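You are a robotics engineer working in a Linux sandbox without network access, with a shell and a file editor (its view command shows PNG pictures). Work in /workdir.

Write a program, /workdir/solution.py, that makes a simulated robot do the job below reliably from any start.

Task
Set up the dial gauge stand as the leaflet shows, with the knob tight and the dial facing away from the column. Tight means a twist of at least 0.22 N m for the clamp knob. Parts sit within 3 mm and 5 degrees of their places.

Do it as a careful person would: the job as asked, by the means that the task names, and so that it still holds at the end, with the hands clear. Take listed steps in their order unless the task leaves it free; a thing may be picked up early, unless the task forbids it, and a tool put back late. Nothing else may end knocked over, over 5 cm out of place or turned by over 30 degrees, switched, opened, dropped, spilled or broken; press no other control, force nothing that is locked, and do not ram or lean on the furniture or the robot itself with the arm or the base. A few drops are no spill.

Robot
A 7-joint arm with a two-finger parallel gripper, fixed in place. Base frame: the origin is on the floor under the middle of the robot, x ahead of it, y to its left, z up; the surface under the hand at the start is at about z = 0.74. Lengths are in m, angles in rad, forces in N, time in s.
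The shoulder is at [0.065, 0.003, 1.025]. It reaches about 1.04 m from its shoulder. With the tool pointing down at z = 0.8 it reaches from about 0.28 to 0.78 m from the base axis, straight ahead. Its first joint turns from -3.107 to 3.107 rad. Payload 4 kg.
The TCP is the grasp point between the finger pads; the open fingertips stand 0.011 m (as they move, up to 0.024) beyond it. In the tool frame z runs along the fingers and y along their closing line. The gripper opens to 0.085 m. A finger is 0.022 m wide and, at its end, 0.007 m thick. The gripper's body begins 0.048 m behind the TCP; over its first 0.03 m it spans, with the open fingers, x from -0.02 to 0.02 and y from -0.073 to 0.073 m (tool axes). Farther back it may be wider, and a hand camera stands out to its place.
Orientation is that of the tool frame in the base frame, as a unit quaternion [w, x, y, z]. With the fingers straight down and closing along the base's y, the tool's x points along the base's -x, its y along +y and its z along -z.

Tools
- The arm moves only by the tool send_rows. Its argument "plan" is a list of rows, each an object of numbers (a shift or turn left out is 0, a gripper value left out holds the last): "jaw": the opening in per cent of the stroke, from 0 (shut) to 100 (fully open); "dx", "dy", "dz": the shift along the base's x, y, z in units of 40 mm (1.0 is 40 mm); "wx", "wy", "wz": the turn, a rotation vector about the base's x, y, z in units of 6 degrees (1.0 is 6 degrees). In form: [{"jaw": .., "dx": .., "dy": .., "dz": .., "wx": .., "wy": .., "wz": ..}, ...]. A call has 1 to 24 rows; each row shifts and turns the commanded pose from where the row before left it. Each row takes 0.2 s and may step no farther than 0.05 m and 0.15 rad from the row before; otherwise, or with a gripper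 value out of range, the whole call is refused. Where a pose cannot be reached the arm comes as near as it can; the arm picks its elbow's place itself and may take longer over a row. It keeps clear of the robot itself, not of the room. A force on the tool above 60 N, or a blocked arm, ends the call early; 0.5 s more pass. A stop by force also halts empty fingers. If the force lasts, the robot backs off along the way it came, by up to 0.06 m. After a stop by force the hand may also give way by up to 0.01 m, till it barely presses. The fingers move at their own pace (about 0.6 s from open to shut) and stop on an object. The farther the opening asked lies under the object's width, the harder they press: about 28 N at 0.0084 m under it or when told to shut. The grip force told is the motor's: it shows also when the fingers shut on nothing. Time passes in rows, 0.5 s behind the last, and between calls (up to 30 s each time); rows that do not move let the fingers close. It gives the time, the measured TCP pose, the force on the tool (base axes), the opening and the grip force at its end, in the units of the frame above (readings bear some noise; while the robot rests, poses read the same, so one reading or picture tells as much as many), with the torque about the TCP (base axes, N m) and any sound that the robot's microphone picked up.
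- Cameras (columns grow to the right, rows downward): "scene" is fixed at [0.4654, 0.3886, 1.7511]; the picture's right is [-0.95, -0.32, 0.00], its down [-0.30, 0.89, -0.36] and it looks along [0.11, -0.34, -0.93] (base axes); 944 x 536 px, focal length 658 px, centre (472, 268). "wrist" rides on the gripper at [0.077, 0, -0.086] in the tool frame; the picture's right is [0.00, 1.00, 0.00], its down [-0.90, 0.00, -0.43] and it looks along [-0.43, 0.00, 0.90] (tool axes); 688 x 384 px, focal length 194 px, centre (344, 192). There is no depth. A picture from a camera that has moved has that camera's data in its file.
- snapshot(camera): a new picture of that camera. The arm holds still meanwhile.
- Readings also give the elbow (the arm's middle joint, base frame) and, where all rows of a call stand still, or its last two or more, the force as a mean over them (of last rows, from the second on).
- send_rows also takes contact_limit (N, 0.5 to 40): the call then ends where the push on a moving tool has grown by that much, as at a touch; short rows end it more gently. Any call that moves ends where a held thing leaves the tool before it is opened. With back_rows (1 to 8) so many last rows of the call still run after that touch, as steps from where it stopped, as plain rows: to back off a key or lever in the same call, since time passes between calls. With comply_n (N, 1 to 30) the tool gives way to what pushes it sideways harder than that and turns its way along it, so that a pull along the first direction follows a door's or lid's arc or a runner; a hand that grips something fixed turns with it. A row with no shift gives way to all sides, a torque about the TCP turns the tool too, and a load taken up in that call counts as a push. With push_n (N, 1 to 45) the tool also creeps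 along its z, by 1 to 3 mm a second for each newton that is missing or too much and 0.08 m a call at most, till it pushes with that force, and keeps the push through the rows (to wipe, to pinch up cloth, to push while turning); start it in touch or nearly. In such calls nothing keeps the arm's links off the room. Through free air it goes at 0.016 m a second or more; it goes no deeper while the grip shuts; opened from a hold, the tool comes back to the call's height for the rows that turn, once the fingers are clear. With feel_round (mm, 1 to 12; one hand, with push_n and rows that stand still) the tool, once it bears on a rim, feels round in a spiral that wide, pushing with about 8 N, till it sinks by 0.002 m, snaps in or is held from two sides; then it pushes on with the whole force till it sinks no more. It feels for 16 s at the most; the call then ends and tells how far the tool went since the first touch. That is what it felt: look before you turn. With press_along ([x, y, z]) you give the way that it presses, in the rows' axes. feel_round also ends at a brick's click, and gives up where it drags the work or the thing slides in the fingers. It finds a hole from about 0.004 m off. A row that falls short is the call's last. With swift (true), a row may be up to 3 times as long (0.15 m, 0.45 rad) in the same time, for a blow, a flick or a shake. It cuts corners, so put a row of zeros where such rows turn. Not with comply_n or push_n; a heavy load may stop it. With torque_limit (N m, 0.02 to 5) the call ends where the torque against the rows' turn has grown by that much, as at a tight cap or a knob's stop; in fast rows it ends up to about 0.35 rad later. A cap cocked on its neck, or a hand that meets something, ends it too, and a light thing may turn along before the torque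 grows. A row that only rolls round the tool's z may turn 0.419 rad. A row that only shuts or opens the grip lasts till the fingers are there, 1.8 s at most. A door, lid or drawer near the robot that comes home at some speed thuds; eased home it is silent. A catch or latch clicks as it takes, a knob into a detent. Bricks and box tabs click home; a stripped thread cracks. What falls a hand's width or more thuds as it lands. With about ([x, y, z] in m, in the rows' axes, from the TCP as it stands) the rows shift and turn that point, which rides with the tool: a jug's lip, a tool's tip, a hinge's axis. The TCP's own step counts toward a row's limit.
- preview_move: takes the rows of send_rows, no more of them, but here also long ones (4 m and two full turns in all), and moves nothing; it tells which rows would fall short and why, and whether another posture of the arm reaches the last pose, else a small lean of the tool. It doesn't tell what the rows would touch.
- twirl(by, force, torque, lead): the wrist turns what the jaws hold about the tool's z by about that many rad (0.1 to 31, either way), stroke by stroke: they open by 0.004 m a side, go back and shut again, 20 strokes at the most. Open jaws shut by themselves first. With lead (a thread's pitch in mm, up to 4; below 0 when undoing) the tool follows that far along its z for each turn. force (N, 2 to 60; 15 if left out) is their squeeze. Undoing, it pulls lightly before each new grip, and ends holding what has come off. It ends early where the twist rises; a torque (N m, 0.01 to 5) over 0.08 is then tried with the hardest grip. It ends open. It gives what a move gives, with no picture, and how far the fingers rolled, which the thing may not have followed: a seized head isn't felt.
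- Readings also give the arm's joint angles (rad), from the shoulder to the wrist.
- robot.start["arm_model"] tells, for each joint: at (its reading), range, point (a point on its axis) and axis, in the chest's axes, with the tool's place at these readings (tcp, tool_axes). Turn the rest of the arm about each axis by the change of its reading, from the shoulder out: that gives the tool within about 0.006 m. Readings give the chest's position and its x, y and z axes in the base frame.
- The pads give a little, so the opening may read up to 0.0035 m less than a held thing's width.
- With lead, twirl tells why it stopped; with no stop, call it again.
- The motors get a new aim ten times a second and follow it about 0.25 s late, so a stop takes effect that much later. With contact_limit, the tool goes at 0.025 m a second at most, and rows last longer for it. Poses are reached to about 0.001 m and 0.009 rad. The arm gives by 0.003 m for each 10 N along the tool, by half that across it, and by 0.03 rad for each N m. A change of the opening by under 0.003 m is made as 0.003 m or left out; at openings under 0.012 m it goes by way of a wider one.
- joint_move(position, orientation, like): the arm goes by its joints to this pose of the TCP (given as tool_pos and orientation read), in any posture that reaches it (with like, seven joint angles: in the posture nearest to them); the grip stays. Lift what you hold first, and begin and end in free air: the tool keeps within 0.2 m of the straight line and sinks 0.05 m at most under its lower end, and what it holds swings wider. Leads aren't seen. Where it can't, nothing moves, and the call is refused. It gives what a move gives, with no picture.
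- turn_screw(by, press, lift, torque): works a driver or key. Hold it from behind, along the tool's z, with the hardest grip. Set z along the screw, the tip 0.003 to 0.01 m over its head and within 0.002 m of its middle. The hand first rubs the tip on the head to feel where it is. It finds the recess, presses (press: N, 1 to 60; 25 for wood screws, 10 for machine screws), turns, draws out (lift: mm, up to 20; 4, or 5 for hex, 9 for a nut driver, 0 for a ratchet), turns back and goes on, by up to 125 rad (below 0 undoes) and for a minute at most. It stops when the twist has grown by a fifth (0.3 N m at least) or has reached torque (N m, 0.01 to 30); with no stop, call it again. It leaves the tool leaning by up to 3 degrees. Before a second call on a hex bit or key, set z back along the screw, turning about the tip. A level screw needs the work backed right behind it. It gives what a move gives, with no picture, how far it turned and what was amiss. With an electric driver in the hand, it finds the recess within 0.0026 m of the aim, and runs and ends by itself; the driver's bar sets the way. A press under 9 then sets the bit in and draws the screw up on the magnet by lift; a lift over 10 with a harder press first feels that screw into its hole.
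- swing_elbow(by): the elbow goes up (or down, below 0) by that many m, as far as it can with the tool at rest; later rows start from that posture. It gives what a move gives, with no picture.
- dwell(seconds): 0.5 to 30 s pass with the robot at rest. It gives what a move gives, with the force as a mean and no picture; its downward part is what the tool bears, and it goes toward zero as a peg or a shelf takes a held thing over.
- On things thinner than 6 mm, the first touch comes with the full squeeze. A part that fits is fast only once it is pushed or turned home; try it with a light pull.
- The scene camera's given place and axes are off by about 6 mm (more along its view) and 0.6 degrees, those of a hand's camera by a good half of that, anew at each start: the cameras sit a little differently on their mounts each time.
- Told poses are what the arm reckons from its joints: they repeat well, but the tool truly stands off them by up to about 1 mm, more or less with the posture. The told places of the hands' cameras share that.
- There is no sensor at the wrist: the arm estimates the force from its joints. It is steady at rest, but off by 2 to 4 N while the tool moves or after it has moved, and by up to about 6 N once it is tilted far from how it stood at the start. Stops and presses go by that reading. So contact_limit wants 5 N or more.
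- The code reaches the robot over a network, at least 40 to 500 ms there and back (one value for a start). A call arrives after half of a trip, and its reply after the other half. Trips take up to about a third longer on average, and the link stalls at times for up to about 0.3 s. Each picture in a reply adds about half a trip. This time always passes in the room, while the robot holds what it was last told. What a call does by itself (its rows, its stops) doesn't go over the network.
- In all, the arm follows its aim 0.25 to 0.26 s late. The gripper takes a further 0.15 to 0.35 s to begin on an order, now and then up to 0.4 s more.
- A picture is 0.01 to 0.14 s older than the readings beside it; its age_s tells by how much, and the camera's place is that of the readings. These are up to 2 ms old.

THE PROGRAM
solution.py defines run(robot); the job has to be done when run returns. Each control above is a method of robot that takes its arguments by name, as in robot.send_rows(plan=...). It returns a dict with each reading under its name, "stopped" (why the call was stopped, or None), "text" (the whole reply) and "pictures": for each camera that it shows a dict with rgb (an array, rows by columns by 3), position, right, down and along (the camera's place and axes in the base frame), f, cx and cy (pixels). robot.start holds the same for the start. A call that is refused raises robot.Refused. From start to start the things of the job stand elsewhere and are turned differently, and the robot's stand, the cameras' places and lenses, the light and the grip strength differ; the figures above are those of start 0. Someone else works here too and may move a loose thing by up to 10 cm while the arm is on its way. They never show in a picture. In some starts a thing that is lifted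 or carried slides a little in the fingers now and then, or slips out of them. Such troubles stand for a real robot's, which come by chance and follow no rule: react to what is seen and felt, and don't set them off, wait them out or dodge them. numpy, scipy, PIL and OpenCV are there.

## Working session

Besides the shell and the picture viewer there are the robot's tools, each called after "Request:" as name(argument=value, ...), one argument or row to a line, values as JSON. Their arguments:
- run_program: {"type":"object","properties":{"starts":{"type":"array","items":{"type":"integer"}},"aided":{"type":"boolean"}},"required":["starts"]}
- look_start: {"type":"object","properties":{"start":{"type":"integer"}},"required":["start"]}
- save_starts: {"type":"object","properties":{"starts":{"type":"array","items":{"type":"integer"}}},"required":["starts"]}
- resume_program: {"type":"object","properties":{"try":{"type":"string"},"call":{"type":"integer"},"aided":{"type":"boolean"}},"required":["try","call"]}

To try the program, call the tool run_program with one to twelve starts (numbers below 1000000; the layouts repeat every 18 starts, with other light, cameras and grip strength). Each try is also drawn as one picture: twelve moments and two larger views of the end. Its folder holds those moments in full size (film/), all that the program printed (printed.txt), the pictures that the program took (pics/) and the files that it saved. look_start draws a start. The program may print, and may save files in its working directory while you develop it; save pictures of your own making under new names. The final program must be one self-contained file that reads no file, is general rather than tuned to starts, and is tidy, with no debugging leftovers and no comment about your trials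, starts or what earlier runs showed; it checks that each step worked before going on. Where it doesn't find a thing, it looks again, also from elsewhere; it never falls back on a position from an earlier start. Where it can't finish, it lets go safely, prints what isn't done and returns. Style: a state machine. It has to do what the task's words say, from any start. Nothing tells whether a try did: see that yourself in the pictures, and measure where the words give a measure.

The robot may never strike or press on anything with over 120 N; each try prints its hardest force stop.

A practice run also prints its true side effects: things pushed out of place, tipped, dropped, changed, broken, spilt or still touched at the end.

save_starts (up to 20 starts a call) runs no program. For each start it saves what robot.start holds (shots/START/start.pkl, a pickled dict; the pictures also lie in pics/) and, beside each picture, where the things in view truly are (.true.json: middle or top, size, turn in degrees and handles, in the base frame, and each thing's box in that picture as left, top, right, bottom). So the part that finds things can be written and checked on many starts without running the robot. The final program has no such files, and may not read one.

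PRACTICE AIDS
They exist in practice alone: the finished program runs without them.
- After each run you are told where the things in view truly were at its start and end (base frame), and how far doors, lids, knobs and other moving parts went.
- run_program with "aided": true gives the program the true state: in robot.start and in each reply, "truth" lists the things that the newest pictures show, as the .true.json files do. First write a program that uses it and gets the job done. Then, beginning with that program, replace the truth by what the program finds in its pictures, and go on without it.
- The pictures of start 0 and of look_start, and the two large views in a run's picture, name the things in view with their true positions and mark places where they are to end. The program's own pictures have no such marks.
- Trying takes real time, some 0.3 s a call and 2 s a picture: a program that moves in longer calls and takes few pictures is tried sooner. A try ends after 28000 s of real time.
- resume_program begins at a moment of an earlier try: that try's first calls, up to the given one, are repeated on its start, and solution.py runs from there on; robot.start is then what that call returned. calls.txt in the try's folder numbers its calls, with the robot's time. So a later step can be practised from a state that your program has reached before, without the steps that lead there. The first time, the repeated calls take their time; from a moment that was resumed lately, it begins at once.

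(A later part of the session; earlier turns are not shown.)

View /workdir/v/m.png

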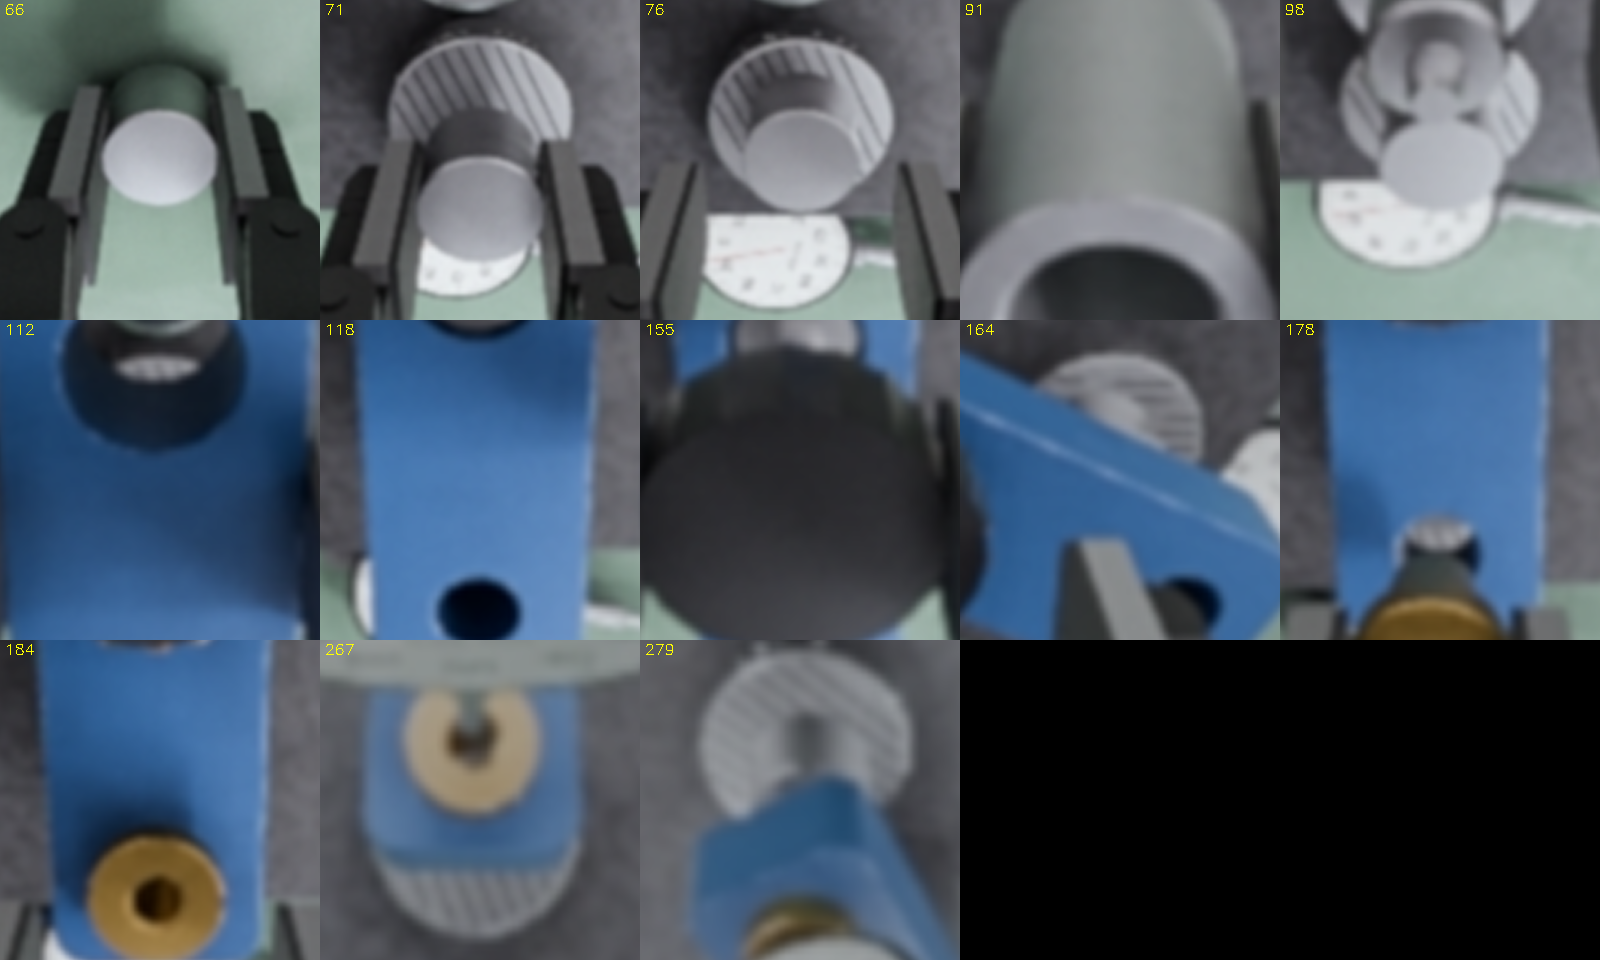

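```bash
cd /workdir && ls && wc -l src/*.py && cat src/f_job.py
```

```text
build.py
col1.py
crop.py
dv.py
ed.py
exp.py
final_a.py
geo1.py
geo2.py
geo3.py
geo4.py
geo5.py
lg.sh
lib0.py
lint.py
mont.py
ov.py
pics
rp.py
runs
shots
solution.py
src
src_v1
src_v2
src_v3
src_v4
src_v5
src_v6
src_v7
start0
t_aim.py
t_anv.py
t_anv2.py
t_ask.py
t_base.py
t_cal.py
t_cal2.py
t_cal3.py
t_cyl.py
t_cyl2.py
t_cyl3.py
t_det.py
t_dial.py
t_fin.py
t_fin2.py
t_find.py
t_fing.py
t_gran.py
t_hand.py
t_hand2.py
t_ins.py
t_j.py
t_j2.py
t_j3.py
t_jm.py
t_jm2.py
t_jm3.py
t_jm4.py
t_jm5.py
t_kin.py
t_knob.py
t_nook.py
t_plan.py
t_rec.py
t_slide.py
t_slip.py
t_stem.py
t_sv.py
t_sw.py
t_sw2.py
t_yaw.py
tr.py
tt.py
v
vis0.py
vis1.py
x1.npy
  195 src/a_geometry.py
  137 src/b_things.py
  463 src/c_vision.py
  122 src/d_arm.py
  244 src/e_plan.py
  560 src/f_job.py
   96 src/z_dev.py
 1817 total
# ---------------------------------------------------------------------------- the job

State = Enum("State", "SURVEY CALIBRATE CHOOSE SEARCH INSPECT VERIFY APPROACH PUSH GRASP CARRY PARK ALIGN SEAT "
                      "TIGHTEN RELEASE CHECK RECOVER FINISH GIVE_UP END")
# How often a state may come for one part, where that is not 16 times.
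MOST_VISITS = {State.SURVEY: 3, State.SEARCH: 3, State.RECOVER: 8, State.INSPECT: 24}
# Looks over the bench: distance, bearing and lean of the tool.
NEAR_LOOKS = [(0.47, 0.62, 0.3), (0.47, 0, 0.3), (0.47, -0.55, 0.3), (0.6, 0, 0.7)]
FAR_LOOKS = [(0.70, -0.36, 0.3), (0.68, 0.03, 0.3), (0.70, 0.42, 0.3)]
# Looks at one spot, from all sides and from the front: yaw and lean of the tool.
SIDES = [(1.5, 0), (-1.5, 0), (0, 0.1), (0.7, 0.6), (-0.7, 0.6), (2.5, 0), (-2.5, 0), (0, 0.6), (0, 1)]
FRONTS = [(2.6, -0.5), (-2.6, -0.5), (0, 1.2), (0, 0.8), (0, 0.5)]
# Where a fallen part may hide from the looks over the bench: a thing, and a point in its frame.
NOOKS = [(BASE, (-0.02, 0, 0.06)), (REST, (0, 0, 0.04)),
         (LEAFLET, (-0.04, 0.13, 0.04)), (LEAFLET, (-0.04, -0.13, 0.04))]
# How a part may be off its seat, as shifts and turns, where that is not just in height.
PLAY = {CYLINDER: [0.002, 0.002, 0, 0, 0, 0], BRACKET: [0, 0, 0.002, 0, 0.02, 0.01],
        GAUGE: [0.002, 0.002, 0.002, 0, 0, 0.06]}
# The order in which things are sought: the plainest last.
LOOSE = [BUSH, REST, BRACKET, GAUGE, KNOB, SLEEVE, ANVIL, CYLINDER]
WORK_AREA = np.array([0.65, 0.05, 0]), 0.6      # middle and radius: all that the arm reaches before it
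BUSH_IN_REST = 0.042        # how high the bush stands in the gauge rest
WIDE_OPEN = 0.085
TWIST = 0.35                # N m, half as much again as a tight knob needs
THREAD_PITCH = 1.25         # mm


class Setback(Exception):
    """A step did not work; resume is the state to go on from, once the hand is empty."""

    def __init__(self, text, resume=State.INSPECT):
        super().__init__(text)
        self.resume = resume


class Job:
    """The state machine. Each state is the method of its name and returns the next state."""

    def __init__(self, robot):
        self.arm = Arm(robot)
        self.bench = Bench(self.arm)
        self.places = self.bench.places
        self.views = []             # the latest views of the whole bench
        self.part = None            # the part whose turn it is
        self.spot = None            # where to look for it
        self.spots = []             # where to look next if it is not there
        self.fall = None            # where it was missed from the fingers
        self.plan = None            # how it is taken, and where to
        self.offset = None          # that goal in the frame of its seat, None for a goal on the bench
        self.held = None            # its pose in the tool frame, while the fingers hold it
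        self.outline = None         # its edges as they looked when it was taken
        self.doubtful = False       # whether it did not look as expected from just before it
        self.tight = False
        self.setback = None         # the last setback
        self.resume = None          # the state to go on from when a part has been put back

    def run(self):
        state, visits = State.SURVEY, Counter()
        while state is not State.END:
            visits[state, self.part] += 1
            if visits[state, self.part] > MOST_VISITS.get(state, 16):
                state = State.GIVE_UP
            note("STATE", state.name, self.part and self.part.name)
            try:
                state = getattr(self, state.name.lower())()
            except (Setback, self.arm.robot.Refused) as trouble:
                note("SETBACK", trouble)
                self.setback = trouble if isinstance(trouble, Setback) else Setback(str(trouble), State.SURVEY)
                state = State.END if state is State.GIVE_UP else State.RECOVER

    # -- moving

    def travel(self, goal):
        """Go to goal, clear of everything known; tell whether there is a way."""
        arm, skin = self.arm, hand_skin(self.arm.opening)
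        if self.held:
            skin = np.vstack([skin, self.held(self.part.skin)])
        route = self.bench.route(goal, skin, self.part if self.held else None)
        if not route:
            return False
        out, into = route
        if ((norm(out.p - arm.aim.p) > 0.005 and not arm.move(out)) or not arm.swing(into)
                or (norm(goal.p - into.p) > 0.005 and not arm.move(goal, contact_limit=10))):
            self.check_hold()
            raise Setback("the arm was stopped on its way")
        return True

    def holds_part(self):
        return abs(self.arm.opening - self.plan.grip.width) < 0.005 and self.arm.reading["finger_force"] > 5

    def check_hold(self):
        if self.held and not self.holds_part():
            raise Setback("it is not in the fingers")

    def goal(self):
        return self.bench.seat(self.part) * self.offset if self.offset else self.plan.goal

    # -- looking

    def look_from(self, poses):
        skin = hand_skin(self.arm.opening)
        return [self.arm.look() for pose in poses if self.bench.is_free(pose, skin) and self.travel(pose)]

    def look_around(self, looks):
        return self.look_from(Pose(turn(bearing * Z) @ [distance, 0, self.bench.level + 0.23], hand_axes(bearing, lean))
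                              for distance, bearing, lean in looks)

    def stands_for(self, point, sides):
        """Poses from which to look at the point: one for each side that has room, unhindered ones first."""
        poses, skin, solids = [], hand_skin(self.arm.opening), self.bench.solids(self.part)
        for yaw, lean in sides:
            axes = hand_axes(np.arctan2(point[1], point[0]) + yaw, lean)
            tools = [Pose(point - distance * axes[:, 2], axes) for distance in (0.1, 0.13, 0.17, 0.22)]
            poses += [tool for tool in tools if self.bench.is_free(tool, skin)][:1]
        return sorted(poses, key=lambda tool: any(solid.hides(tool(CAMERA_ON_TOOL), point) for solid in solids))

    def on_seat(self, part, views):
        """How well the views show the part on or near its seat, and its pose there."""
        seat = self.goal() if part is GAUGE and self.offset else self.bench.seat(part)
        others, frame = self.bench.solids(part), Pose(seat(part.holds[0]))
        shifts, heights = span(0 if part.entry else 0.004, 0.001), np.arange(0, min(part.entry, 0.025) + 1e-6, 0.001)
        yaw = {GAUGE: 1.6, BRACKET: 0.1}.get(part, 0)
        views = closest_views(views, seat.p, 2)
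        pose = best_match(views, part, seat, grid(shifts, shifts, heights, [0], [0], span(yaw, 0.04)), frame, others)
        pose, share = fit(views, part, pose, PLAY.get(part, [0, 0, 0.002, 0, 0, 0]), frame, others,
                          reaches=(4, 3, 2, 1.5, 1, 1) if part is GAUGE else (3, 2, 1.5, 1.5))
        if part.entry:                      # its guide centres it
            pose = pose.shifted((frame.p - pose(part.holds[0])) * FLAT)
        note("on seat", part.name, share, (pose.p - seat.p) * 1000, np.degrees(turn_vector(pose.R @ seat.R.T)))
        return share, pose

    def sighting(self, thing, views, centre, radius):
        """The likeliest pose of the thing around centre, after its merit.

        The part whose turn it is may have fallen, so it is sought in every way and on every top.
        """
        if not views:
            return 0.0, None
        bench, fallen = self.bench, thing is self.part
        grounds = [(bench.solids(thing), bench.patch(centre, radius))]
        for host in (BASE, REST):
            if fallen and host in self.places and norm((self.places[host].p - centre)[:2]) < radius + 0.1:
                top, *others = host.placed(self.places[host])
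                grounds.append((others + bench.solids(thing, host), top))
        ways = list(itertools.product(thing.restings if fallen else thing.restings[:1], grounds))
        if thing is BUSH:
            ways.append((Pose(), (bench.solids(BUSH, REST), bench.patch(centre, radius, BUSH_IN_REST, "white"))))
        sightings = [Pattern(thing, resting).search(views, *ground) for resting, ground in ways]
        if fallen:
            sightings.append(self.on_seat(thing, views))
        note("sight", thing.name, *best_of(sightings), [each[0] for each in sightings])
        return best_of(sightings)

    def find(self, thing, views, centre, radius, least):
        """Look for the thing around centre and enter its place; tell whether it was found."""
        merit, pose = self.sighting(thing, views, centre, radius)
        if merit > least:
            draw("find", closest_views(views, pose.p, 1)[0], [(thing, pose)])
            self.places[thing] = pose
        return merit > least

    def find_others(self, views, centre, radius):
        """Enter the places of the other things around centre that are new or have moved."""
        for thing in LOOSE:
            pose = self.places.get(thing)
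            if thing is self.part or thing in self.bench.seated():
                continue
            if not pose:
                near_bush = thing is REST and BUSH in self.places
                self.find(thing, views, *((self.places[BUSH].p, 0.05) if near_bush else (centre, radius)), 0.25)
            elif norm((pose.p - centre)[:2]) < radius:
                seen, share = follow(views, thing, pose, self.bench.solids(thing))
                if share > 0.55:
                    self.places[thing] = seen
                else:
                    self.find(thing, views, centre, radius, 0.55)

    def follow_stand(self, view):
        """Keep up with the base, which stands loose, and with the bracket, which has some play on it."""
        bench, old = self.bench, self.places[BASE]
        others = bench.solids(self.part, *bench.seated())
        others += self.part.placed(view.tool * self.held if self.held else self.places[self.part])
        new, share = fit([view], bench.stand(), old, [0.002, 0.002, 0, 0, 0, 0.02], blockers=others)
        note("stand", share, (new.p - old.p) * 1000, np.degrees(turn_vector(new.R @ old.R.T)[2]))
        if share < 0.3:
            raise Setback("the base is not where it was", State.SURVEY)
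        step = np.r_[new.p - old.p, turn_vector(new.R @ old.R.T)]
        pushed = norm(step[:3]) > 0.002 and share > 0.5 and tilt(view.tool, -1) < 0.9
        bench.move_stand(old.nudged(step * (1 if pushed else 0.4), Pose(old.p)))
        if self.tight and self.part is BUSH:
            seat = bench.seat(BRACKET)
            self.places[BRACKET], _ = fit([view], BRACKET, seat, [0, 0.0003, 0, 0, 0, 0.01], seat,
                                          others + bench.solids(BRACKET, BUSH), reaches=(3, 2, 1.5))
            note("bracket", (self.places[BRACKET].p - seat.p) * 1000, np.degrees(turn_vector(self.places[BRACKET].R @ seat.R.T)[2]))

    def follow_held(self, view):
        """Keep up with the held part, which may slide, tip or roll between the pads."""
        part, pose = self.part, view.tool * self.held
        hold = min(part.holds, key=lambda each: norm(self.held(each)))
        closing, axis = view.tool.R[:, 1], pose.R[:, 2]
        axes = np.array([np.cross(closing, axis), closing, axis]).T
        tip, roll = 0.2 * bool(part.period), 0.3 * (part is GAUGE)
        shifts, seen = span(0.009, 0.001), pose
        for steps in (grid(shifts, [0], shifts, [0], span(tip, 0.05), [0]),
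                      grid([0], [0], [0], [0], span(tip / 2, 0.02), span(roll, 0.015))):
            seen = best_match([view], self.outline, seen, steps, Pose(seen(hold), axes))
        frame = Pose(seen(hold), axes)
        seen, share = fit([view], self.outline, seen, [0.002, 0.0005, 0.002, 0, 0.15 * tip, 0.1 * roll], frame,
                          reaches=(3, 2, 1.5, 1.5))
        unmoved = agreement(view, self.outline, pose)
        slide = norm(seen(part.skin) - pose(part.skin)).max()
        note("held", share, unmoved, slide * 1000, (seen(hold) - pose(hold)) * 1000, np.degrees(turn_vector(seen.R @ pose.R.T)))
        if slide > 0.0015 and share > max(0.45, unmoved + (0.03 if roll else 0.1)):
            self.held = view.tool.inverse() * seen
        elif unmoved < 0.3:
            raise Setback("it has shifted in the fingers")

    # -- the states

    def survey(self):
        """Look over the whole bench and find the base, from other bearings and farther out if need be."""
        bench = self.bench
        self.arm.grip(WIDE_OPEN)
        for aside, radius in ((0, 0.35), (0.25, 0.6), (-0.25, 0.6)):
            views = self.look_around(np.add(NEAR_LOOKS, [0, aside, 0]))
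            merit, base = Pattern(bench.stand(), Pose()).search(views, [], bench.patch(WORK_AREA[0], radius))
            note("base", merit, base)
            if merit > 0.2:
                self.views = views
                bench.move_stand(base)
                self.locate_leaflet()
                self.views += self.look_around(FAR_LOOKS)
                return State.CALIBRATE
        raise Setback("the base is not in sight", State.SURVEY)

    def locate_leaflet(self):
        leaflet = find_leaflet(self.views, self.bench.level, self.places[BASE].p)
        if leaflet:
            self.places[LEAFLET] = leaflet

    def calibrate(self):
        """Learn how the camera sits on its mount from the base, seen from several sides; find the parts."""
        bench, stand = self.bench, self.bench.stand()
        middle = self.places[BASE]((stand.skin[:, 2].max() - 0.04) * Z)
        axes = [hand_axes(*way) for way in ((1.5, 0.5), (1.5, 0), (0, 0), (0, 0.5), (-1.5, 0), (-1.5, 0.5))]
        self.views += self.look_from(Pose(middle - 0.09 * each[:, 2], each) for each in axes)
        fits = []
        for quarter in range(4):            # the base is nearly square, so each turn of it gets a fit of its own
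            self.arm.mount[:] = 0
            base, _ = fit(self.views, stand, self.places[BASE] * Pose(R=turn(quarter * np.pi / 2 * Z)),
                          [0.01, 0.01, 0.01, 0, 0, 0.05], reaches=(20, 16, 12, 10, 8, 6, 4, 3),
                          mount_spread=[0.004] * 3 + [0.008] * 3)
< truncated lines 340-353 >
...e.CHOOSE

    def left_to_do(self):
        return [part for part in PARTS if part not in self.bench.seated() or (part is KNOB and not self.tight)]

    def choose(self):
        """Take the next part in the leaflet's order."""
        if not self.left_to_do():
            return State.FINISH
        if self.fall is not None and CYLINDER in self.bench.seated():
            if min(norm((each - self.places[CYLINDER].p)[:2]) for each in (self.fall, self.spot)) < 0.12:
                return State.VERIFY
        self.part, self.fall = self.left_to_do()[0], None
        return State.APPROACH if self.part in self.places else State.SEARCH

    def search(self):
        """Look for the part all over the bench, and list the spots that deserve a closer look."""
        self.bench.lose(self.part)
        self.arm.grip(WIDE_OPEN)
        self.views = self.look_around(NEAR_LOOKS + FAR_LOOKS) or self.views
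        merit, pose = self.sighting(self.part, self.views, *WORK_AREA)
        self.spots = [pose(self.part.middle)] if merit > 0.25 else []
        self.spots += [self.places[thing](point) for thing, point in NOOKS if thing in self.places]
        self.spot = self.spots.pop(0)
        return State.INSPECT

    def inspect(self):
        """Look closely at the spot where the part may be, from more sides as long as doubt remains."""
        bench, part = self.bench, self.part
        self.arm.grip(WIDE_OPEN)
        stands, views = self.stands_for(self.spot, SIDES), []
        for count, least in ((2, 0.6), (4, 0.55), (6, 0.35))[2 * self.doubtful:]:
            views += self.look_from(stands[len(views):count])
            merit, pose = self.sighting(part, views, self.spot, 0.17)
            if merit < (0.75 if self.doubtful else 0.55) and len(views) > 3:
                other, askew = search_askew(views, part, bench.solids(part), bench.level, self.spot, 0.15)
                if other > merit:
                    merit, pose = other, pose if pose and part.lies_alike(pose, askew) else askew
            if merit > least:
                last, self.spot = self.spot, pose(part.middle)
                if norm((self.spot - last)[:2]) > (0.1 if merit > 0.7 else 0.05):
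                    return State.INSPECT
                if shows_other_side(closest_views(views, self.spot, 1)[0], part, pose):
                    pose = pose * part.restings[-1]
                draw("find", closest_views(views, pose.p, 1)[0], [(part, pose)])
                self.places[part], self.spots = pose, []
                self.find_others(views, self.spot, 0.12)
                return State.CHOOSE
        if not self.spots:
            return State.SEARCH
        self.spot = self.spots.pop(0)
        return State.INSPECT

    def verify(self):
        """After a fall near the stand, go and see whether the cylinder, which nothing holds, is still in place."""
        self.part, self.fall = CYLINDER, None
        self.spot = self.places[CYLINDER](CYLINDER.middle)
        if not any(self.travel(pose) for pose in self.stands_for(self.spot, FRONTS)):
            raise Setback("there is no clear way to it")
        return State.CHECK

    def approach(self):
        """Plan the grip, go before it and make sure that the part still lies there."""
        bench, part, pose = self.bench, self.part, self.places[self.part]
        self.spot = pose(part.middle)
        fitting = bench.plan_fitting(part, pose)
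        self.plan = fitting or bench.plan_parking(part, pose, bench.free_spot(part, pose, self.views))
        if not self.plan:
            return State.PUSH
        self.offset = fitting and bench.seat(part).inverse() * fitting.goal
        pose = self.places[part] = self.plan.pose
        note("plan", "fit" if fitting else "park", self.plan.cost, pose * self.plan.grip, self.plan.goal * self.plan.grip)
        self.arm.grip(self.plan.grip.width + GAP)
        if not self.travel(bench.hover(part, pose, self.plan.grip)):
            raise Setback("there is no clear way to it")
        view = self.arm.look()
        seen, share = follow([view], part, pose, bench.solids(part))
        moved = norm(seen(part.skin) - pose(part.skin)).max()
        if part is GAUGE and not bench.in_guide(part, seen):        # its round body looks the same at any turn
            share = min(share, agreement(view, STEM, seen, bench.solids(part) + part.placed(seen)[:2]))
        draw("hover", view, [(part, seen)])
        note("hover", share, moved * 1000, (seen.p - pose.p) * 1000, np.degrees(turn_vector(seen.R @ pose.R.T)[2]))
        if share < 0.42:                    # unless a long second look has just borne it out
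            self.doubtful = not self.doubtful
            return State.INSPECT if self.doubtful else State.GRASP
        self.doubtful = False
        if shows_other_side(view, part, seen):
            self.places[part] = seen * part.restings[-1]
            return State.APPROACH
        self.places[part] = seen
        return State.GRASP if moved < 0.005 else State.APPROACH

    def push(self):
        """Push a part that the fingers cannot take where it lies out into the open."""
        arm, push = self.arm, self.bench.plan_push(self.part, self.places[self.part])
        if not push:
            raise Setback("there is no way to take it")
        tool, stroke = push
        note("push", tool, stroke * 1000)
        arm.grip(0)
        if not self.travel(tool):
            raise Setback("there is no clear way to it")
        arm.shift(stroke, step=0.003, contact_limit=10)
        self.spot = self.spot + (arm.aim.p - tool.p)
        arm.move(tool, step=0.008)
        self.look_around(NEAR_LOOKS[1:2])
        return State.INSPECT

    def grasp(self):
        """Take the part, see how it sits in the fingers and lift it."""
        arm, part, pose = self.arm, self.part, self.places[self.part]
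        hover = self.bench.hover(part, pose, self.plan.grip)
        arm.move(hover)
        if not arm.move(pose * self.plan.grip, step=0.003, contact_limit=8):
            arm.move(hover, step=0.008)
            raise Setback("the fingers met something")
        arm.grip(0)
        self.held = self.plan.grip.inverse()
        self.check_hold()
        view, others, guided = arm.look(), self.bench.solids(part), self.bench.in_guide(part, pose)
        pose, share = fit([view], part, pose, [0.002, 0.002, 0, 0, 0, 0 if guided else 0.05 * part.shows_yaw(pose)],
                          blockers=others)
        draw("grasp", view, [(part, pose)])
        note("grasped", share, arm.opening, ((arm.tool.inverse() * pose).p - self.held.p) * 1000, np.degrees(turn_vector(pose.R @ (arm.tool * self.held).R.T)))
        self.places[part], self.held = pose, arm.tool.inverse() * pose
        self.outline = Outline(view, part, pose, others) if share > 0.4 else part
        if self.offset and guided:
            if part.period:
                arm.move(arm.aim.turned(turn_vector(self.goal().R @ pose.R.T) * Z, pose(part.holds[0])), step=0.002)
            return State.SEAT
        arm.shift(self.bench.way_off(part, pose, 0.025), step=0.008)
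        self.check_hold()
        return State.CARRY

    def carry(self):
        """Bring the part near its goal."""
        off = self.bench.way_off(self.part, self.goal(), self.part.entry + 0.016 if self.offset else 0.02)
        if not self.travel(self.arm.eased(self.goal().shifted(off) * self.held.inverse())):
            raise Setback("there is no clear way with it")
        self.check_hold()
        return State.ALIGN if self.offset else State.PARK

    def park(self):
        """Set the part down."""
        self.arm.shift(-0.028 * Z, step=0.0012, contact_limit=6)
        self.places[self.part] = self.goal()
        return State.RELEASE

    def align(self):
        """Bring the part straight above its seat."""
        arm, part = self.arm, self.part
        for _ in range(3):
            view = arm.look()
            self.follow_held(view)
            self.follow_stand(view)
            draw("align", view, [(part, view.tool * self.held), (self.bench.stand(), self.places[BASE])])
            now, goal = arm.aim * self.held, self.goal()
            note("align", (now.p - goal.p) * 1000, np.degrees(turn_vector(now.R @ goal.R.T)))
            spin = turn_vector(goal.R @ now.R.T) if part.period else np.cross(now.R[:, 2], Z)
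            height = part.entry + 0.007 if part.entry else 0.004
            tool = arm.aim.turned(spin, now.p).shifted(goal.p + height * Z - now.p)
            far = norm((tool.p - arm.aim.p)[:2]) > 0.002
            arm.move(tool, step=0.003, contact_limit=8)
            self.check_hold()
            if not far:
                break
        return State.SEAT

    def seat(self):
        """Lower the part till it is home: lightly, then firmly, then feeling round for its guide."""
        arm, part = self.arm, self.part
        home = self.goal().p[2] + (part.entry - 0.0005) * (part is KNOB)

        def left():
            return (arm.tool * self.held).p[2] - home

        def lower(to, **options):
            arm.move(arm.tool.shifted((to - left()) * Z), **options)

        beyond = 0.004 if self.offset.p[2] < 0.001 else 0
        arm.shift(-(left() + beyond) * Z, step=0.0012, contact_limit=7)
        for feel in (0, 3, 6):
            self.check_hold()
            note("seating", left() * 1000, arm.force, arm.reading["moment"])
            if left() < (0.005 if feel or not part.entry else 0.002):
                break
            if part is GAUGE and (feel or left() > part.entry - 0.005):
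                break                       # a push from the side would turn it in the fingers
            if feel and part.entry:
                arm.do("send_rows", plan=[{"dz": 0}] * 6, push_n=12, feel_round=feel, press_along=[0, 0, -1])
                arm.aim = arm.tool
            lower(-1.5 * beyond, step=0.001, contact_limit=16)
        self.check_hold()
        note("seated", left() * 1000, arm.force)
        if left() > 0.006:
            raise Setback("it does not go home")
        self.places[part] = self.goal()
        return State.TIGHTEN if part is KNOB else State.RELEASE

    def tighten(self):
        """Screw the knob down till it resists the twist twice running, the second time at once."""
        arm, resisted = self.arm, False
        for _ in range(9):
            tool = self.bench.twirl_pose()
            if not self.holds_part() or norm(tool.R[:, 2] - arm.tool.R[:, 2]) > 0.025:
                arm.grip(self.plan.grip.width + GAP)
                arm.move(tool, step=0.003, contact_limit=8)
            arm.do("twirl", by=9, force=20, torque=TWIST, lead=THREAD_PITCH)
            arm.aim, self.held = arm.tool, arm.tool.inverse() * self.goal()
            resists = "torque asked for" in (arm.reading["stopped"] or "")
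            note("twirl", arm.reading["fingers rolled"], arm.reading["stopped"], arm.joints[3], 1000 * (arm.tool.p - tool.p))
            self.tight = resisted and resists and arm.reading["fingers rolled"] < 1.5
            if self.tight or (arm.reading["stopped"] and not resists):
                break
            resisted = resists
        return State.RELEASE

    def release(self):
        """Let go and draw the fingers back."""
        arm, part = self.arm, self.part
        arm.grip(self.plan.grip.width + GAP)
        pose, grip, self.held = arm.tool * self.held, Grip(self.held.inverse(), self.plan.grip.width), None
        self.spot = pose(part.middle)
        arm.move(self.bench.hover(part, pose, grip), step=0.008)
        resume, self.resume = self.resume, None
        if resume or not self.offset:
            return resume or State.INSPECT
        return State.FINISH if part is GAUGE else State.CHECK

    def check(self):
        """See whether the part sits in its place."""
        part, view = self.part, self.arm.look()
        self.follow_stand(view)
        share, pose = self.on_seat(part, [view])
        draw("check", view, [(part, pose), (BASE, self.places[BASE])])
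        self.places[part] = pose
        if share < (0.45 if part in self.bench.seated() else 0.7):
            return State.INSPECT
        if part.entry and part in self.bench.seated():
            self.places[part] = self.bench.seat(part)
        return State.CHOOSE

    def recover(self):
        """After a setback: put a held part back where it came from, or remember where it fell."""
        arm, part = self.arm, self.part
        print(f"Setback with the {(part or BASE).name}: {self.setback}.")
        arm.aim = arm.tool
        if self.held and self.holds_part():
            if self.bench.in_guide(part, self.plan.pose):
                return State.RELEASE
            low = (arm.tool * self.held).p[2] - self.bench.seat(part).p[2]
            arm.shift(np.clip(part.entry + 0.016 - low, 0.005, 0.09) * Z, step=0.004, contact_limit=15)
            self.offset, self.resume = None, State.SURVEY
            self.plan = self.plan._replace(goal=self.plan.pose)
            return State.CARRY
        if self.held:
            self.fall = self.spot = np.r_[(arm.tool * self.held)(part.middle)[:2], self.bench.level + 0.045]
            self.bench.lose(part)
            self.held = self.resume = None
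            arm.grip(self.plan.grip.width + GAP)
            arm.shift(-0.02 * arm.tool.R[:, 2], step=0.008)
        return self.setback.resume if self.spot is not None and part else State.SURVEY

    def finish(self):
        """Draw the hand clear and see from there, at a slant, whether the gauge is home and faces the right way."""
        self.spot = self.places[GAUGE](GAUGE.middle)
        if not any(self.travel(pose) for pose in self.stands_for(self.spot + 0.02 * Z, FRONTS)):
            raise Setback("there is no clear way back")
        view = self.arm.look()
        share, pose = self.on_seat(GAUGE, [view])
        draw("finish", view, [(GAUGE, pose), (BASE, self.places[BASE])])
        self.places[GAUGE] = pose * GAUGE.restings[-1] if shows_other_side(view, GAUGE, pose) else pose
        if share < 0.35 or self.left_to_do():
            return State.INSPECT if share < 0.35 else State.CHOOSE
        print("The stand is set up.")
        return State.END

    def give_up(self):
        """Say what is not done, set down what is held and draw the hand clear."""
        arm = self.arm
        print(f"Not done: {', '.join(part.name for part in self.left_to_do()) or 'the last look'}."
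              f" Last trouble: {self.setback or 'it was not found in place'}.")
        arm.aim = arm.tool
        if self.held and self.holds_part():
            arm.shift((self.bench.level - (arm.tool * self.held)(self.part.skin)[:, 2].min() - 0.005) * Z,
                      step=0.002, contact_limit=6)
            arm.grip(self.plan.grip.width + GAP)
            arm.shift(-0.04 * arm.tool.R[:, 2], step=0.008)
        self.held = None
        self.look_around(NEAR_LOOKS[1:2])
        return State.END


def run(robot):
    Job(robot).run()
```

```bash
cd /workdir && cat src/a_geometry.py src/b_things.py
```

```text
"""Set up the dial gauge stand as its leaflet shows.

The hand camera finds every part by colour and shape and then fits a model of the part to the
edges in the picture. A state machine takes the parts in the leaflet's order: find, plan, pick,
carry, align, seat, check. Lengths are in m, angles in rad, forces in N.
"""
import functools
import itertools
from collections import Counter, namedtuple
from enum import Enum

import cv2
import numpy as np
from scipy.spatial.transform import Rotation

# ---------------------------------------------------------------------------- geometry

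X, Y, Z = np.eye(3)
FLAT = X + Y
TOOL_DOWN = np.diag([1.0, -1.0, -1.0])


def turn(vector):
    return cv2.Rodrigues(np.asarray(vector, float))[0]


def turn_vector(matrix):
    return Rotation.from_matrix(matrix).as_rotvec()


def wrap(angle):
    return (angle + np.pi) % (2 * np.pi) - np.pi


def norm(vectors):
    return np.linalg.norm(vectors, axis=-1)


def ramp(values, low, high):
    return np.clip((values - low) / (high - low), 0, 1)


def span(reach, step):
    """Values from -reach to reach."""
    return np.arange(-round(reach / step), round(reach / step) + 1) * step


def grid(*axes):
    return np.stack(np.meshgrid(*axes, indexing="ij"), -1).reshape(-1, len(axes))


class Pose:
    """A place p and an orientation R."""

    def __init__(self, p=(0, 0, 0), R=np.eye(3)):
        self.p, self.R = np.array(p, float), np.array(R, float)

    def __mul__(self, other):
        return Pose(self.p + self.R @ other.p, self.R @ other.R)

    def __call__(self, points):
        return np.asarray(points) @ self.R.T + self.p

    def local(self, points):
        return (np.asarray(points) - self.p) @ self.R

    def inverse(self):
        return Pose(-self.p @ self.R, self.R.T)

    def shifted(self, by):
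        return Pose(self.p + by, self.R)

    def turned(self, vector, about):
        spin = turn(vector)
        return Pose(about + spin @ (self.p - about), spin @ self.R)

    def nudged(self, step, frame):
        """Shifted by step[:3] and turned by step[3:], in the axes and about the origin of frame."""
        return self.turned(frame.R @ step[3:], frame.p).shifted(frame.R @ step[:3])


def tilt(pose, upright=1):
    return np.arccos(np.clip(upright * pose.R[2, 2], -1, 1))


def hand_axes(yaw, lean=0.0):
    """The tool pointing down with its camera toward yaw, then leant so that it points that way."""
    return turn(yaw * Z) @ turn(-lean * Y) @ TOOL_DOWN


def circle(centre, radius, step):
    """Points on a level circle and their tangents."""
    angles = np.linspace(0, 2 * np.pi, max(12, int(2 * np.pi * radius / step)), endpoint=False)
    out = np.c_[np.cos(angles), np.sin(angles), 0 * angles]
    return centre + radius * out, np.cross(Z, out)


def segment(a, b, step):
    """Points on a straight line and their tangents."""
    count = max(2, int(norm(b - a) / step))
    share = (np.arange(count)[:, None] + 0.5) / count
    return a + share * (b - a), np.tile((b - a) / norm(b - a), (count, 1))


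class Solid:
    """A box, or a cylinder about its z, with a tone that names its colour."""

    def __init__(self, pose, half, is_round, tone=None):
        self.pose, self.half, self.is_round, self.tone = pose, np.array(half), is_round, tone
        self.top = pose.p[2] + half[2]          # where it stands upright

    def placed(self, pose):
        return Solid(pose * self.pose, self.half, self.is_round, self.tone)

    def distance(self, points):
        local = np.abs(self.pose.local(points))
        if self.is_round:
            over = np.stack([norm(local[..., :2]), local[..., 2]], -1) - self.half[1:]
        else:
            over = local - self.half
        return norm(np.maximum(over, 0)) + np.minimum(over.max(-1), 0)

    def met(self, eye, points, grown=-3e-4):
        """At what share of the way from eye to each point the solid is met, infinite where it is missed."""
        start, half = self.pose.local(eye), self.half + grown
        way = self.pose.local(points) - start + 1e-12
        a, b = (-half - start) / way, (half - start) / way
        enter, leave = np.minimum(a, b).max(-1), np.maximum(a, b).min(-1)
        if self.is_round:
            square = (way[..., :2] ** 2).sum(-1)
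            middle = -way[..., :2] @ start[:2] / square
            reach = np.sqrt(np.maximum(middle ** 2 - (start[:2] @ start[:2] - half[0] ** 2) / square, 0))
            enter, leave = np.maximum(enter, middle - reach), np.minimum(leave, middle + reach)
        return np.where((enter < leave) & (leave > 0), enter, np.inf)

    def hides(self, eye, points, grown=-3e-4):
        return self.met(eye, points, grown) < 1

    def edges(self, eye, step):
        """The solid's edges and, for a cylinder, the two flanks that eye sees as its outline."""
        radius, height = self.half[0], self.half[2] * Z
        if self.is_round:
            start = self.pose.local(eye)
            spread = np.arccos(min(1, radius / (norm(start[:2]) + 1e-9)))
            flanks = [turn((np.arctan2(start[1], start[0]) + side * spread) * Z) @ X * radius
                      for side in (-1, 1)]
            curves = [circle(-height, radius, step), circle(height, radius, step)]
            curves += [segment(flank - height, flank + height, step) for flank in flanks]
        else:
            curves = [segment(np.roll([-1, u, v], k) * self.half, np.roll([1, u, v], k) * self.half, step)
                      for k in range(3) for u in (-1, 1) for v in (-1, 1)]
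        return [(self.pose(points), tangents @ self.pose.R.T) for points, tangents in curves]

    def skin(self, step):
        """Points all over the surface."""
        axes = [np.linspace(-h, h, int(2 * h / step) + 2) for h in self.half]
        if self.is_round:
            rims = [circle(z * Z, self.half[0], step)[0] for z in axes[2]]
            return self.pose(np.vstack(rims + [np.outer(axes[2][[0, -1]], Z)]))
        points = grid(*axes)
        return self.pose(points[(np.abs(points) > self.half - 1e-9).any(1)])


def block(xs, ys, zs, tone=None):
    ends = np.sort([xs, ys, zs], axis=1) / 1000
    return Solid(Pose(ends.mean(1)), (ends[:, 1] - ends[:, 0]) / 2, False, tone)


def post(radius, zs, tone=None, x=0):
    return Solid(Pose(np.array([x, 0, np.mean(zs)]) / 1000),
                 np.array([radius, radius, (zs[1] - zs[0]) / 2]) / 1000, True, tone)


def rod(radius, xs, z, tone=None):
    return Solid(Pose(np.array([np.mean(xs), 0, z]) / 1000, turn(np.pi / 2 * Y)),
                 np.array([radius, radius, (xs[1] - xs[0]) / 2]) / 1000, True, tone)


def link(half_width, a, b):
    """A finger's link between the joints a and b, which are given as (y, z)."""
    a, b = np.r_[0, a] / 1000, np.r_[0, b] / 1000
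    return Solid(Pose((a + b) / 2, turn(np.arctan2((b - a)[2], (b - a)[1]) * X)),
                 [half_width / 1000, norm(b - a) / 2 + 0.006, 0.0065], False)


def clearance(points, solids):
    """For each set of points (the last axis but one), the least distance to the solids."""
    least = np.full(points.shape[:-2], 1.0)
    low, high = points.reshape(-1, 3).min(0), points.reshape(-1, 3).max(0)
    for solid in solids:
        if norm(solid.pose.p - np.clip(solid.pose.p, low, high)) < norm(solid.half) + 0.04:
            least = np.minimum(least, solid.distance(points).min(-1))
    return least


# ---------------------------------------------------------------------------- the things

class Thing:
    """A model: solids, and circles (x, z, radius, tone) on their faces, both given in mm.

    The origin lies under the thing as it rests the right way up. period is the turn about the
    vertical after which it looks the same, 0 for a round thing.
    """

    def __init__(self, name, solids, circles=(), period=0.0):
        self.name, self.solids, self.period = name, solids, period
        self.circles = [(np.array([x, 0, z]) / 1000, r / 1000, tone) for x, z, r, tone in circles]
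        self.skin = np.vstack([solid.skin(0.008) for solid in solids])
        self.middle = solids[0].pose.p
        self.restings = [Pose()]

    def placed(self, pose):
        return [solid.placed(pose) for solid in self.solids]

    def add(self, other, pose):
        self.solids += other.placed(pose)
        self.skin = np.vstack([self.skin, pose(other.skin)])
        if pose.R[2, 2] > 0.9:
            self.circles += [(pose(centre), radius, tone) for centre, radius, tone in other.circles]

    def shows_yaw(self, pose):
        return bool(self.period) or abs(pose.R[2, 2]) < 0.9

    def edges(self, eye, step):
        """The points on edges that the thing itself does not hide from eye, and their tangents."""
        curves = [curve for solid in self.solids for curve in solid.edges(eye, step)]
        curves += [circle(centre, radius, step) for centre, radius, _ in self.circles]
        points, tangents = (np.vstack(each) for each in zip(*curves))
        seen = ~np.any([solid.hides(eye, points) for solid in self.solids], 0)
        return points[seen], tangents[seen]


class Part(Thing):
    """A thing to be fitted. Figures are in mm and degrees.

    seat is its place (x, z) on its host, and entry how far above that it first engages. The fingers
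    take it at one of the holds (x, z, width), with their tips one of the depths beyond that.
    tumbles are the turns into the other ways it can lie, and a reversible part fits either way up.
    """

    def __init__(self, name, solids, circles=(), period=0.0, *, host, seat, entry, holds, depths, tumbles,
                 reversible=False, axes=np.eye(3)):
        super().__init__(name, solids, circles, period)
        self.host, self.seat = host, Pose(np.array([seat[0], 0, seat[1]]) / 1000, axes)
        self.entry, self.depths = entry / 1000, np.array(depths) / 1000
        self.holds = [np.array([x, 0, z]) / 1000 for x, z, _ in holds]
        self.widths = [width / 1000 for _, _, width in holds]
        self.aliases = [Pose()] + [Pose().turned(np.pi * X, self.middle)] * reversible
        self.restings += [self.tumbled(tumble) for tumble in tumbles]

    def tumbled(self, degrees):
        pose = Pose().turned(np.radians(degrees), self.middle)
        return pose.shifted(-pose(self.skin)[:, 2].min() * Z)

    def lies_alike(self, pose, other):
        return norm(pose(self.middle) - other(self.middle)) < 0.004 and abs(pose.R[:, 2] @ other.R[:, 2]) > 0.99

    def lies_flat(self, pose):
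        """Whether the pose is one of the ways in which it rests on a level top, or as on its seat."""
        ups = [(resting * alias).R[2] for resting in self.restings + [self.seat] for alias in self.aliases]
        return min(norm(pose.R[2] - up) if self.period else abs(tilt(pose) - np.arccos(up[2])) for up in ups) < 0.04


FULL = 2 * np.pi
STUB_X, COLUMN_X, PIN_X = -32, 28, 54

BASE = Thing("granite base", [
    block((-69.7, 69.7), (-75, 75), (3, 39.6), "granite"), post(5, (39.6, 47.2), "steel", STUB_X),
    post(10, (39.6, 112.2), "steel", COLUMN_X), post(4, (112.2, 120.3), "steel", COLUMN_X),
    post(4, (39.6, 107.2), "steel", PIN_X)], period=FULL)
REST = Thing("gauge rest", [block((-50, 50), (-22, 22), (0, 54), "white")], period=np.pi)
LEAFLET = Thing("leaflet", [Solid(Pose([0.0491, 0, 0.1322], turn(0.349 * Y)), [0.001, 0.21, 0.141],
                                  False, "paper")], period=FULL)
ANVIL = Part("grooved anvil", [post(22, (0, 13.1), "steel")], [(0, 0, 5.3, "hole")],
             host=BASE, seat=(STUB_X, 40), entry=8, holds=[(0, 7, 44)], depths=(4.5, 3, 1.5, 0, -1.5),
             tumbles=[90 * Y, 180 * Y])
CYLINDER = Part("setting cylinder", [post(12.5, (0, 19.6), "steel")],
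                host=BASE, seat=(STUB_X, 54), entry=0, holds=[(0, 10, 25), (0, 13, 25)], depths=(6.5, 4, 2, 0),
                tumbles=[90 * Y], reversible=True)
SLEEVE = Part("height sleeve", [post(16, (0, 51.8), "steel")], [(0, z, 10.4, "hole") for z in (0, 51.8)],
              host=BASE, seat=(COLUMN_X, 40), entry=73, holds=[(0, 36, 32), (0, 26, 32)], depths=(12, 8, 4),
              tumbles=[90 * Y], reversible=True)
BRACKET = Part("gauge bracket", [block((-76, 38), (-18, 18), (0, 21.6), "blue")],
               [(x, z, r, "hole") for x, r in ((0, 10.3), (26, 4.2), (-60, 7.1)) for z in (0, 21.6)], FULL,
               host=BASE, seat=(COLUMN_X, 92), entry=21, holds=[(x, 11, 36) for x in (-8, -20, 8, -35, -50)],
               depths=(7.5, 5, 2.5), tumbles=[90 * X], reversible=True)
KNOB = Part("clamp knob", [post(17.3, (9, 21.8), "black"), post(11.5, (0, 9), "black")], [(0, 0, 3.6, "hole")],
            host=BASE, seat=(COLUMN_X, 114), entry=7, holds=[(0, 15.5, 36)], depths=(9, 6, 3, 0, -1.5, -3),
            tumbles=[57 * Y, 90 * Y, 180 * Y])
BUSH = Part("flanged bush", [post(11, (20, 27.8), "brass"), post(7, (0, 20), "brass")], [(0, 27.8, 4.5, "hole")],
            host=BRACKET, seat=(-60, 2), entry=20, holds=[(0, 24, 22), (0, 7, 14)], depths=(2, 0.5, -1),
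            tumbles=[78.7 * Y, 180 * Y])
GAUGE = Part("dial gauge", [
    post(26.7, (0, 15), "steel"), post(27.6, (15, 19.7), "black"), rod(4, (20, 55.5), 9.5, "rod"),
    rod(1.5, (55.5, 80), 9.5, "rod"), rod(4, (-37, -20), 9.5, "rod"), rod(6, (20, 32), 9.5, "rod")],
    [(0, 19.7, 25.4, "white")], FULL,
    host=BRACKET, seat=(-50.5, 62), entry=48, holds=[(0, 10, 55.4)], depths=(7, 5, 3, 1),
    tumbles=[180 * X], axes=np.array([-Z, -Y, -X]).T)
STEM = Thing("the gauge's stem and cap", GAUGE.solids[2:])
PARTS = [ANVIL, CYLINDER, SLEEVE, BRACKET, KNOB, BUSH, GAUGE]


def fingertip(opening):
    """How far the fingertips stand beyond the TCP: they swing forward as they shut."""
    return 0.011 + np.sqrt(0.05715 ** 2 - (opening / 2 - 0.005) ** 2) - 0.0431


def gripper(opening):
    """The fingers, their links and the palm as solids in the tool frame."""
    gap, tip = 500 * opening, 1000 * fingertip(opening)
    solids = [block((-19, 19), (-24, 24), (-80, -49))]
    for side in (-1, 1):
        inner, outer = np.array([side * (gap + 7.5), tip - 44.5]), np.array([side * (gap + 25.5), tip - 51])
        crank = np.array([side * 62, -87 + 1.7 * (tip - 11)])
        solids += [block((-11.2, 11.2), (side * gap, side * (gap + 7.5)), (tip - 38, tip)),
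                   block((-8, 8), (side * (gap + 7), side * (gap + 13)), (tip - 38, tip - 12)),
                   link(19.5, inner, [side * 13, -77.5]), link(8, inner, outer), link(14, outer, crank)]
    return solids


CAMERA_ON_TOOL = np.array([0.077, 0, -0.086])
HAND_BODY = [post(43, (-200, -80)), post(50, (-360, -200)), block((62, 105), (-17, 17), (-123, -77)),
             block((0, 99), (-48, 48), (-166, -127)), block((-61, -30), (-26, 26), (-136, -80))]
HAND_BODY_SKIN = np.vstack([solid.skin(0.02) for solid in HAND_BODY])


@functools.cache
def hand_skin(opening):
    """Points all over the hand, in the tool frame."""
    return np.vstack([solid.skin(0.012) for solid in gripper(opening)] + [HAND_BODY_SKIN])
```

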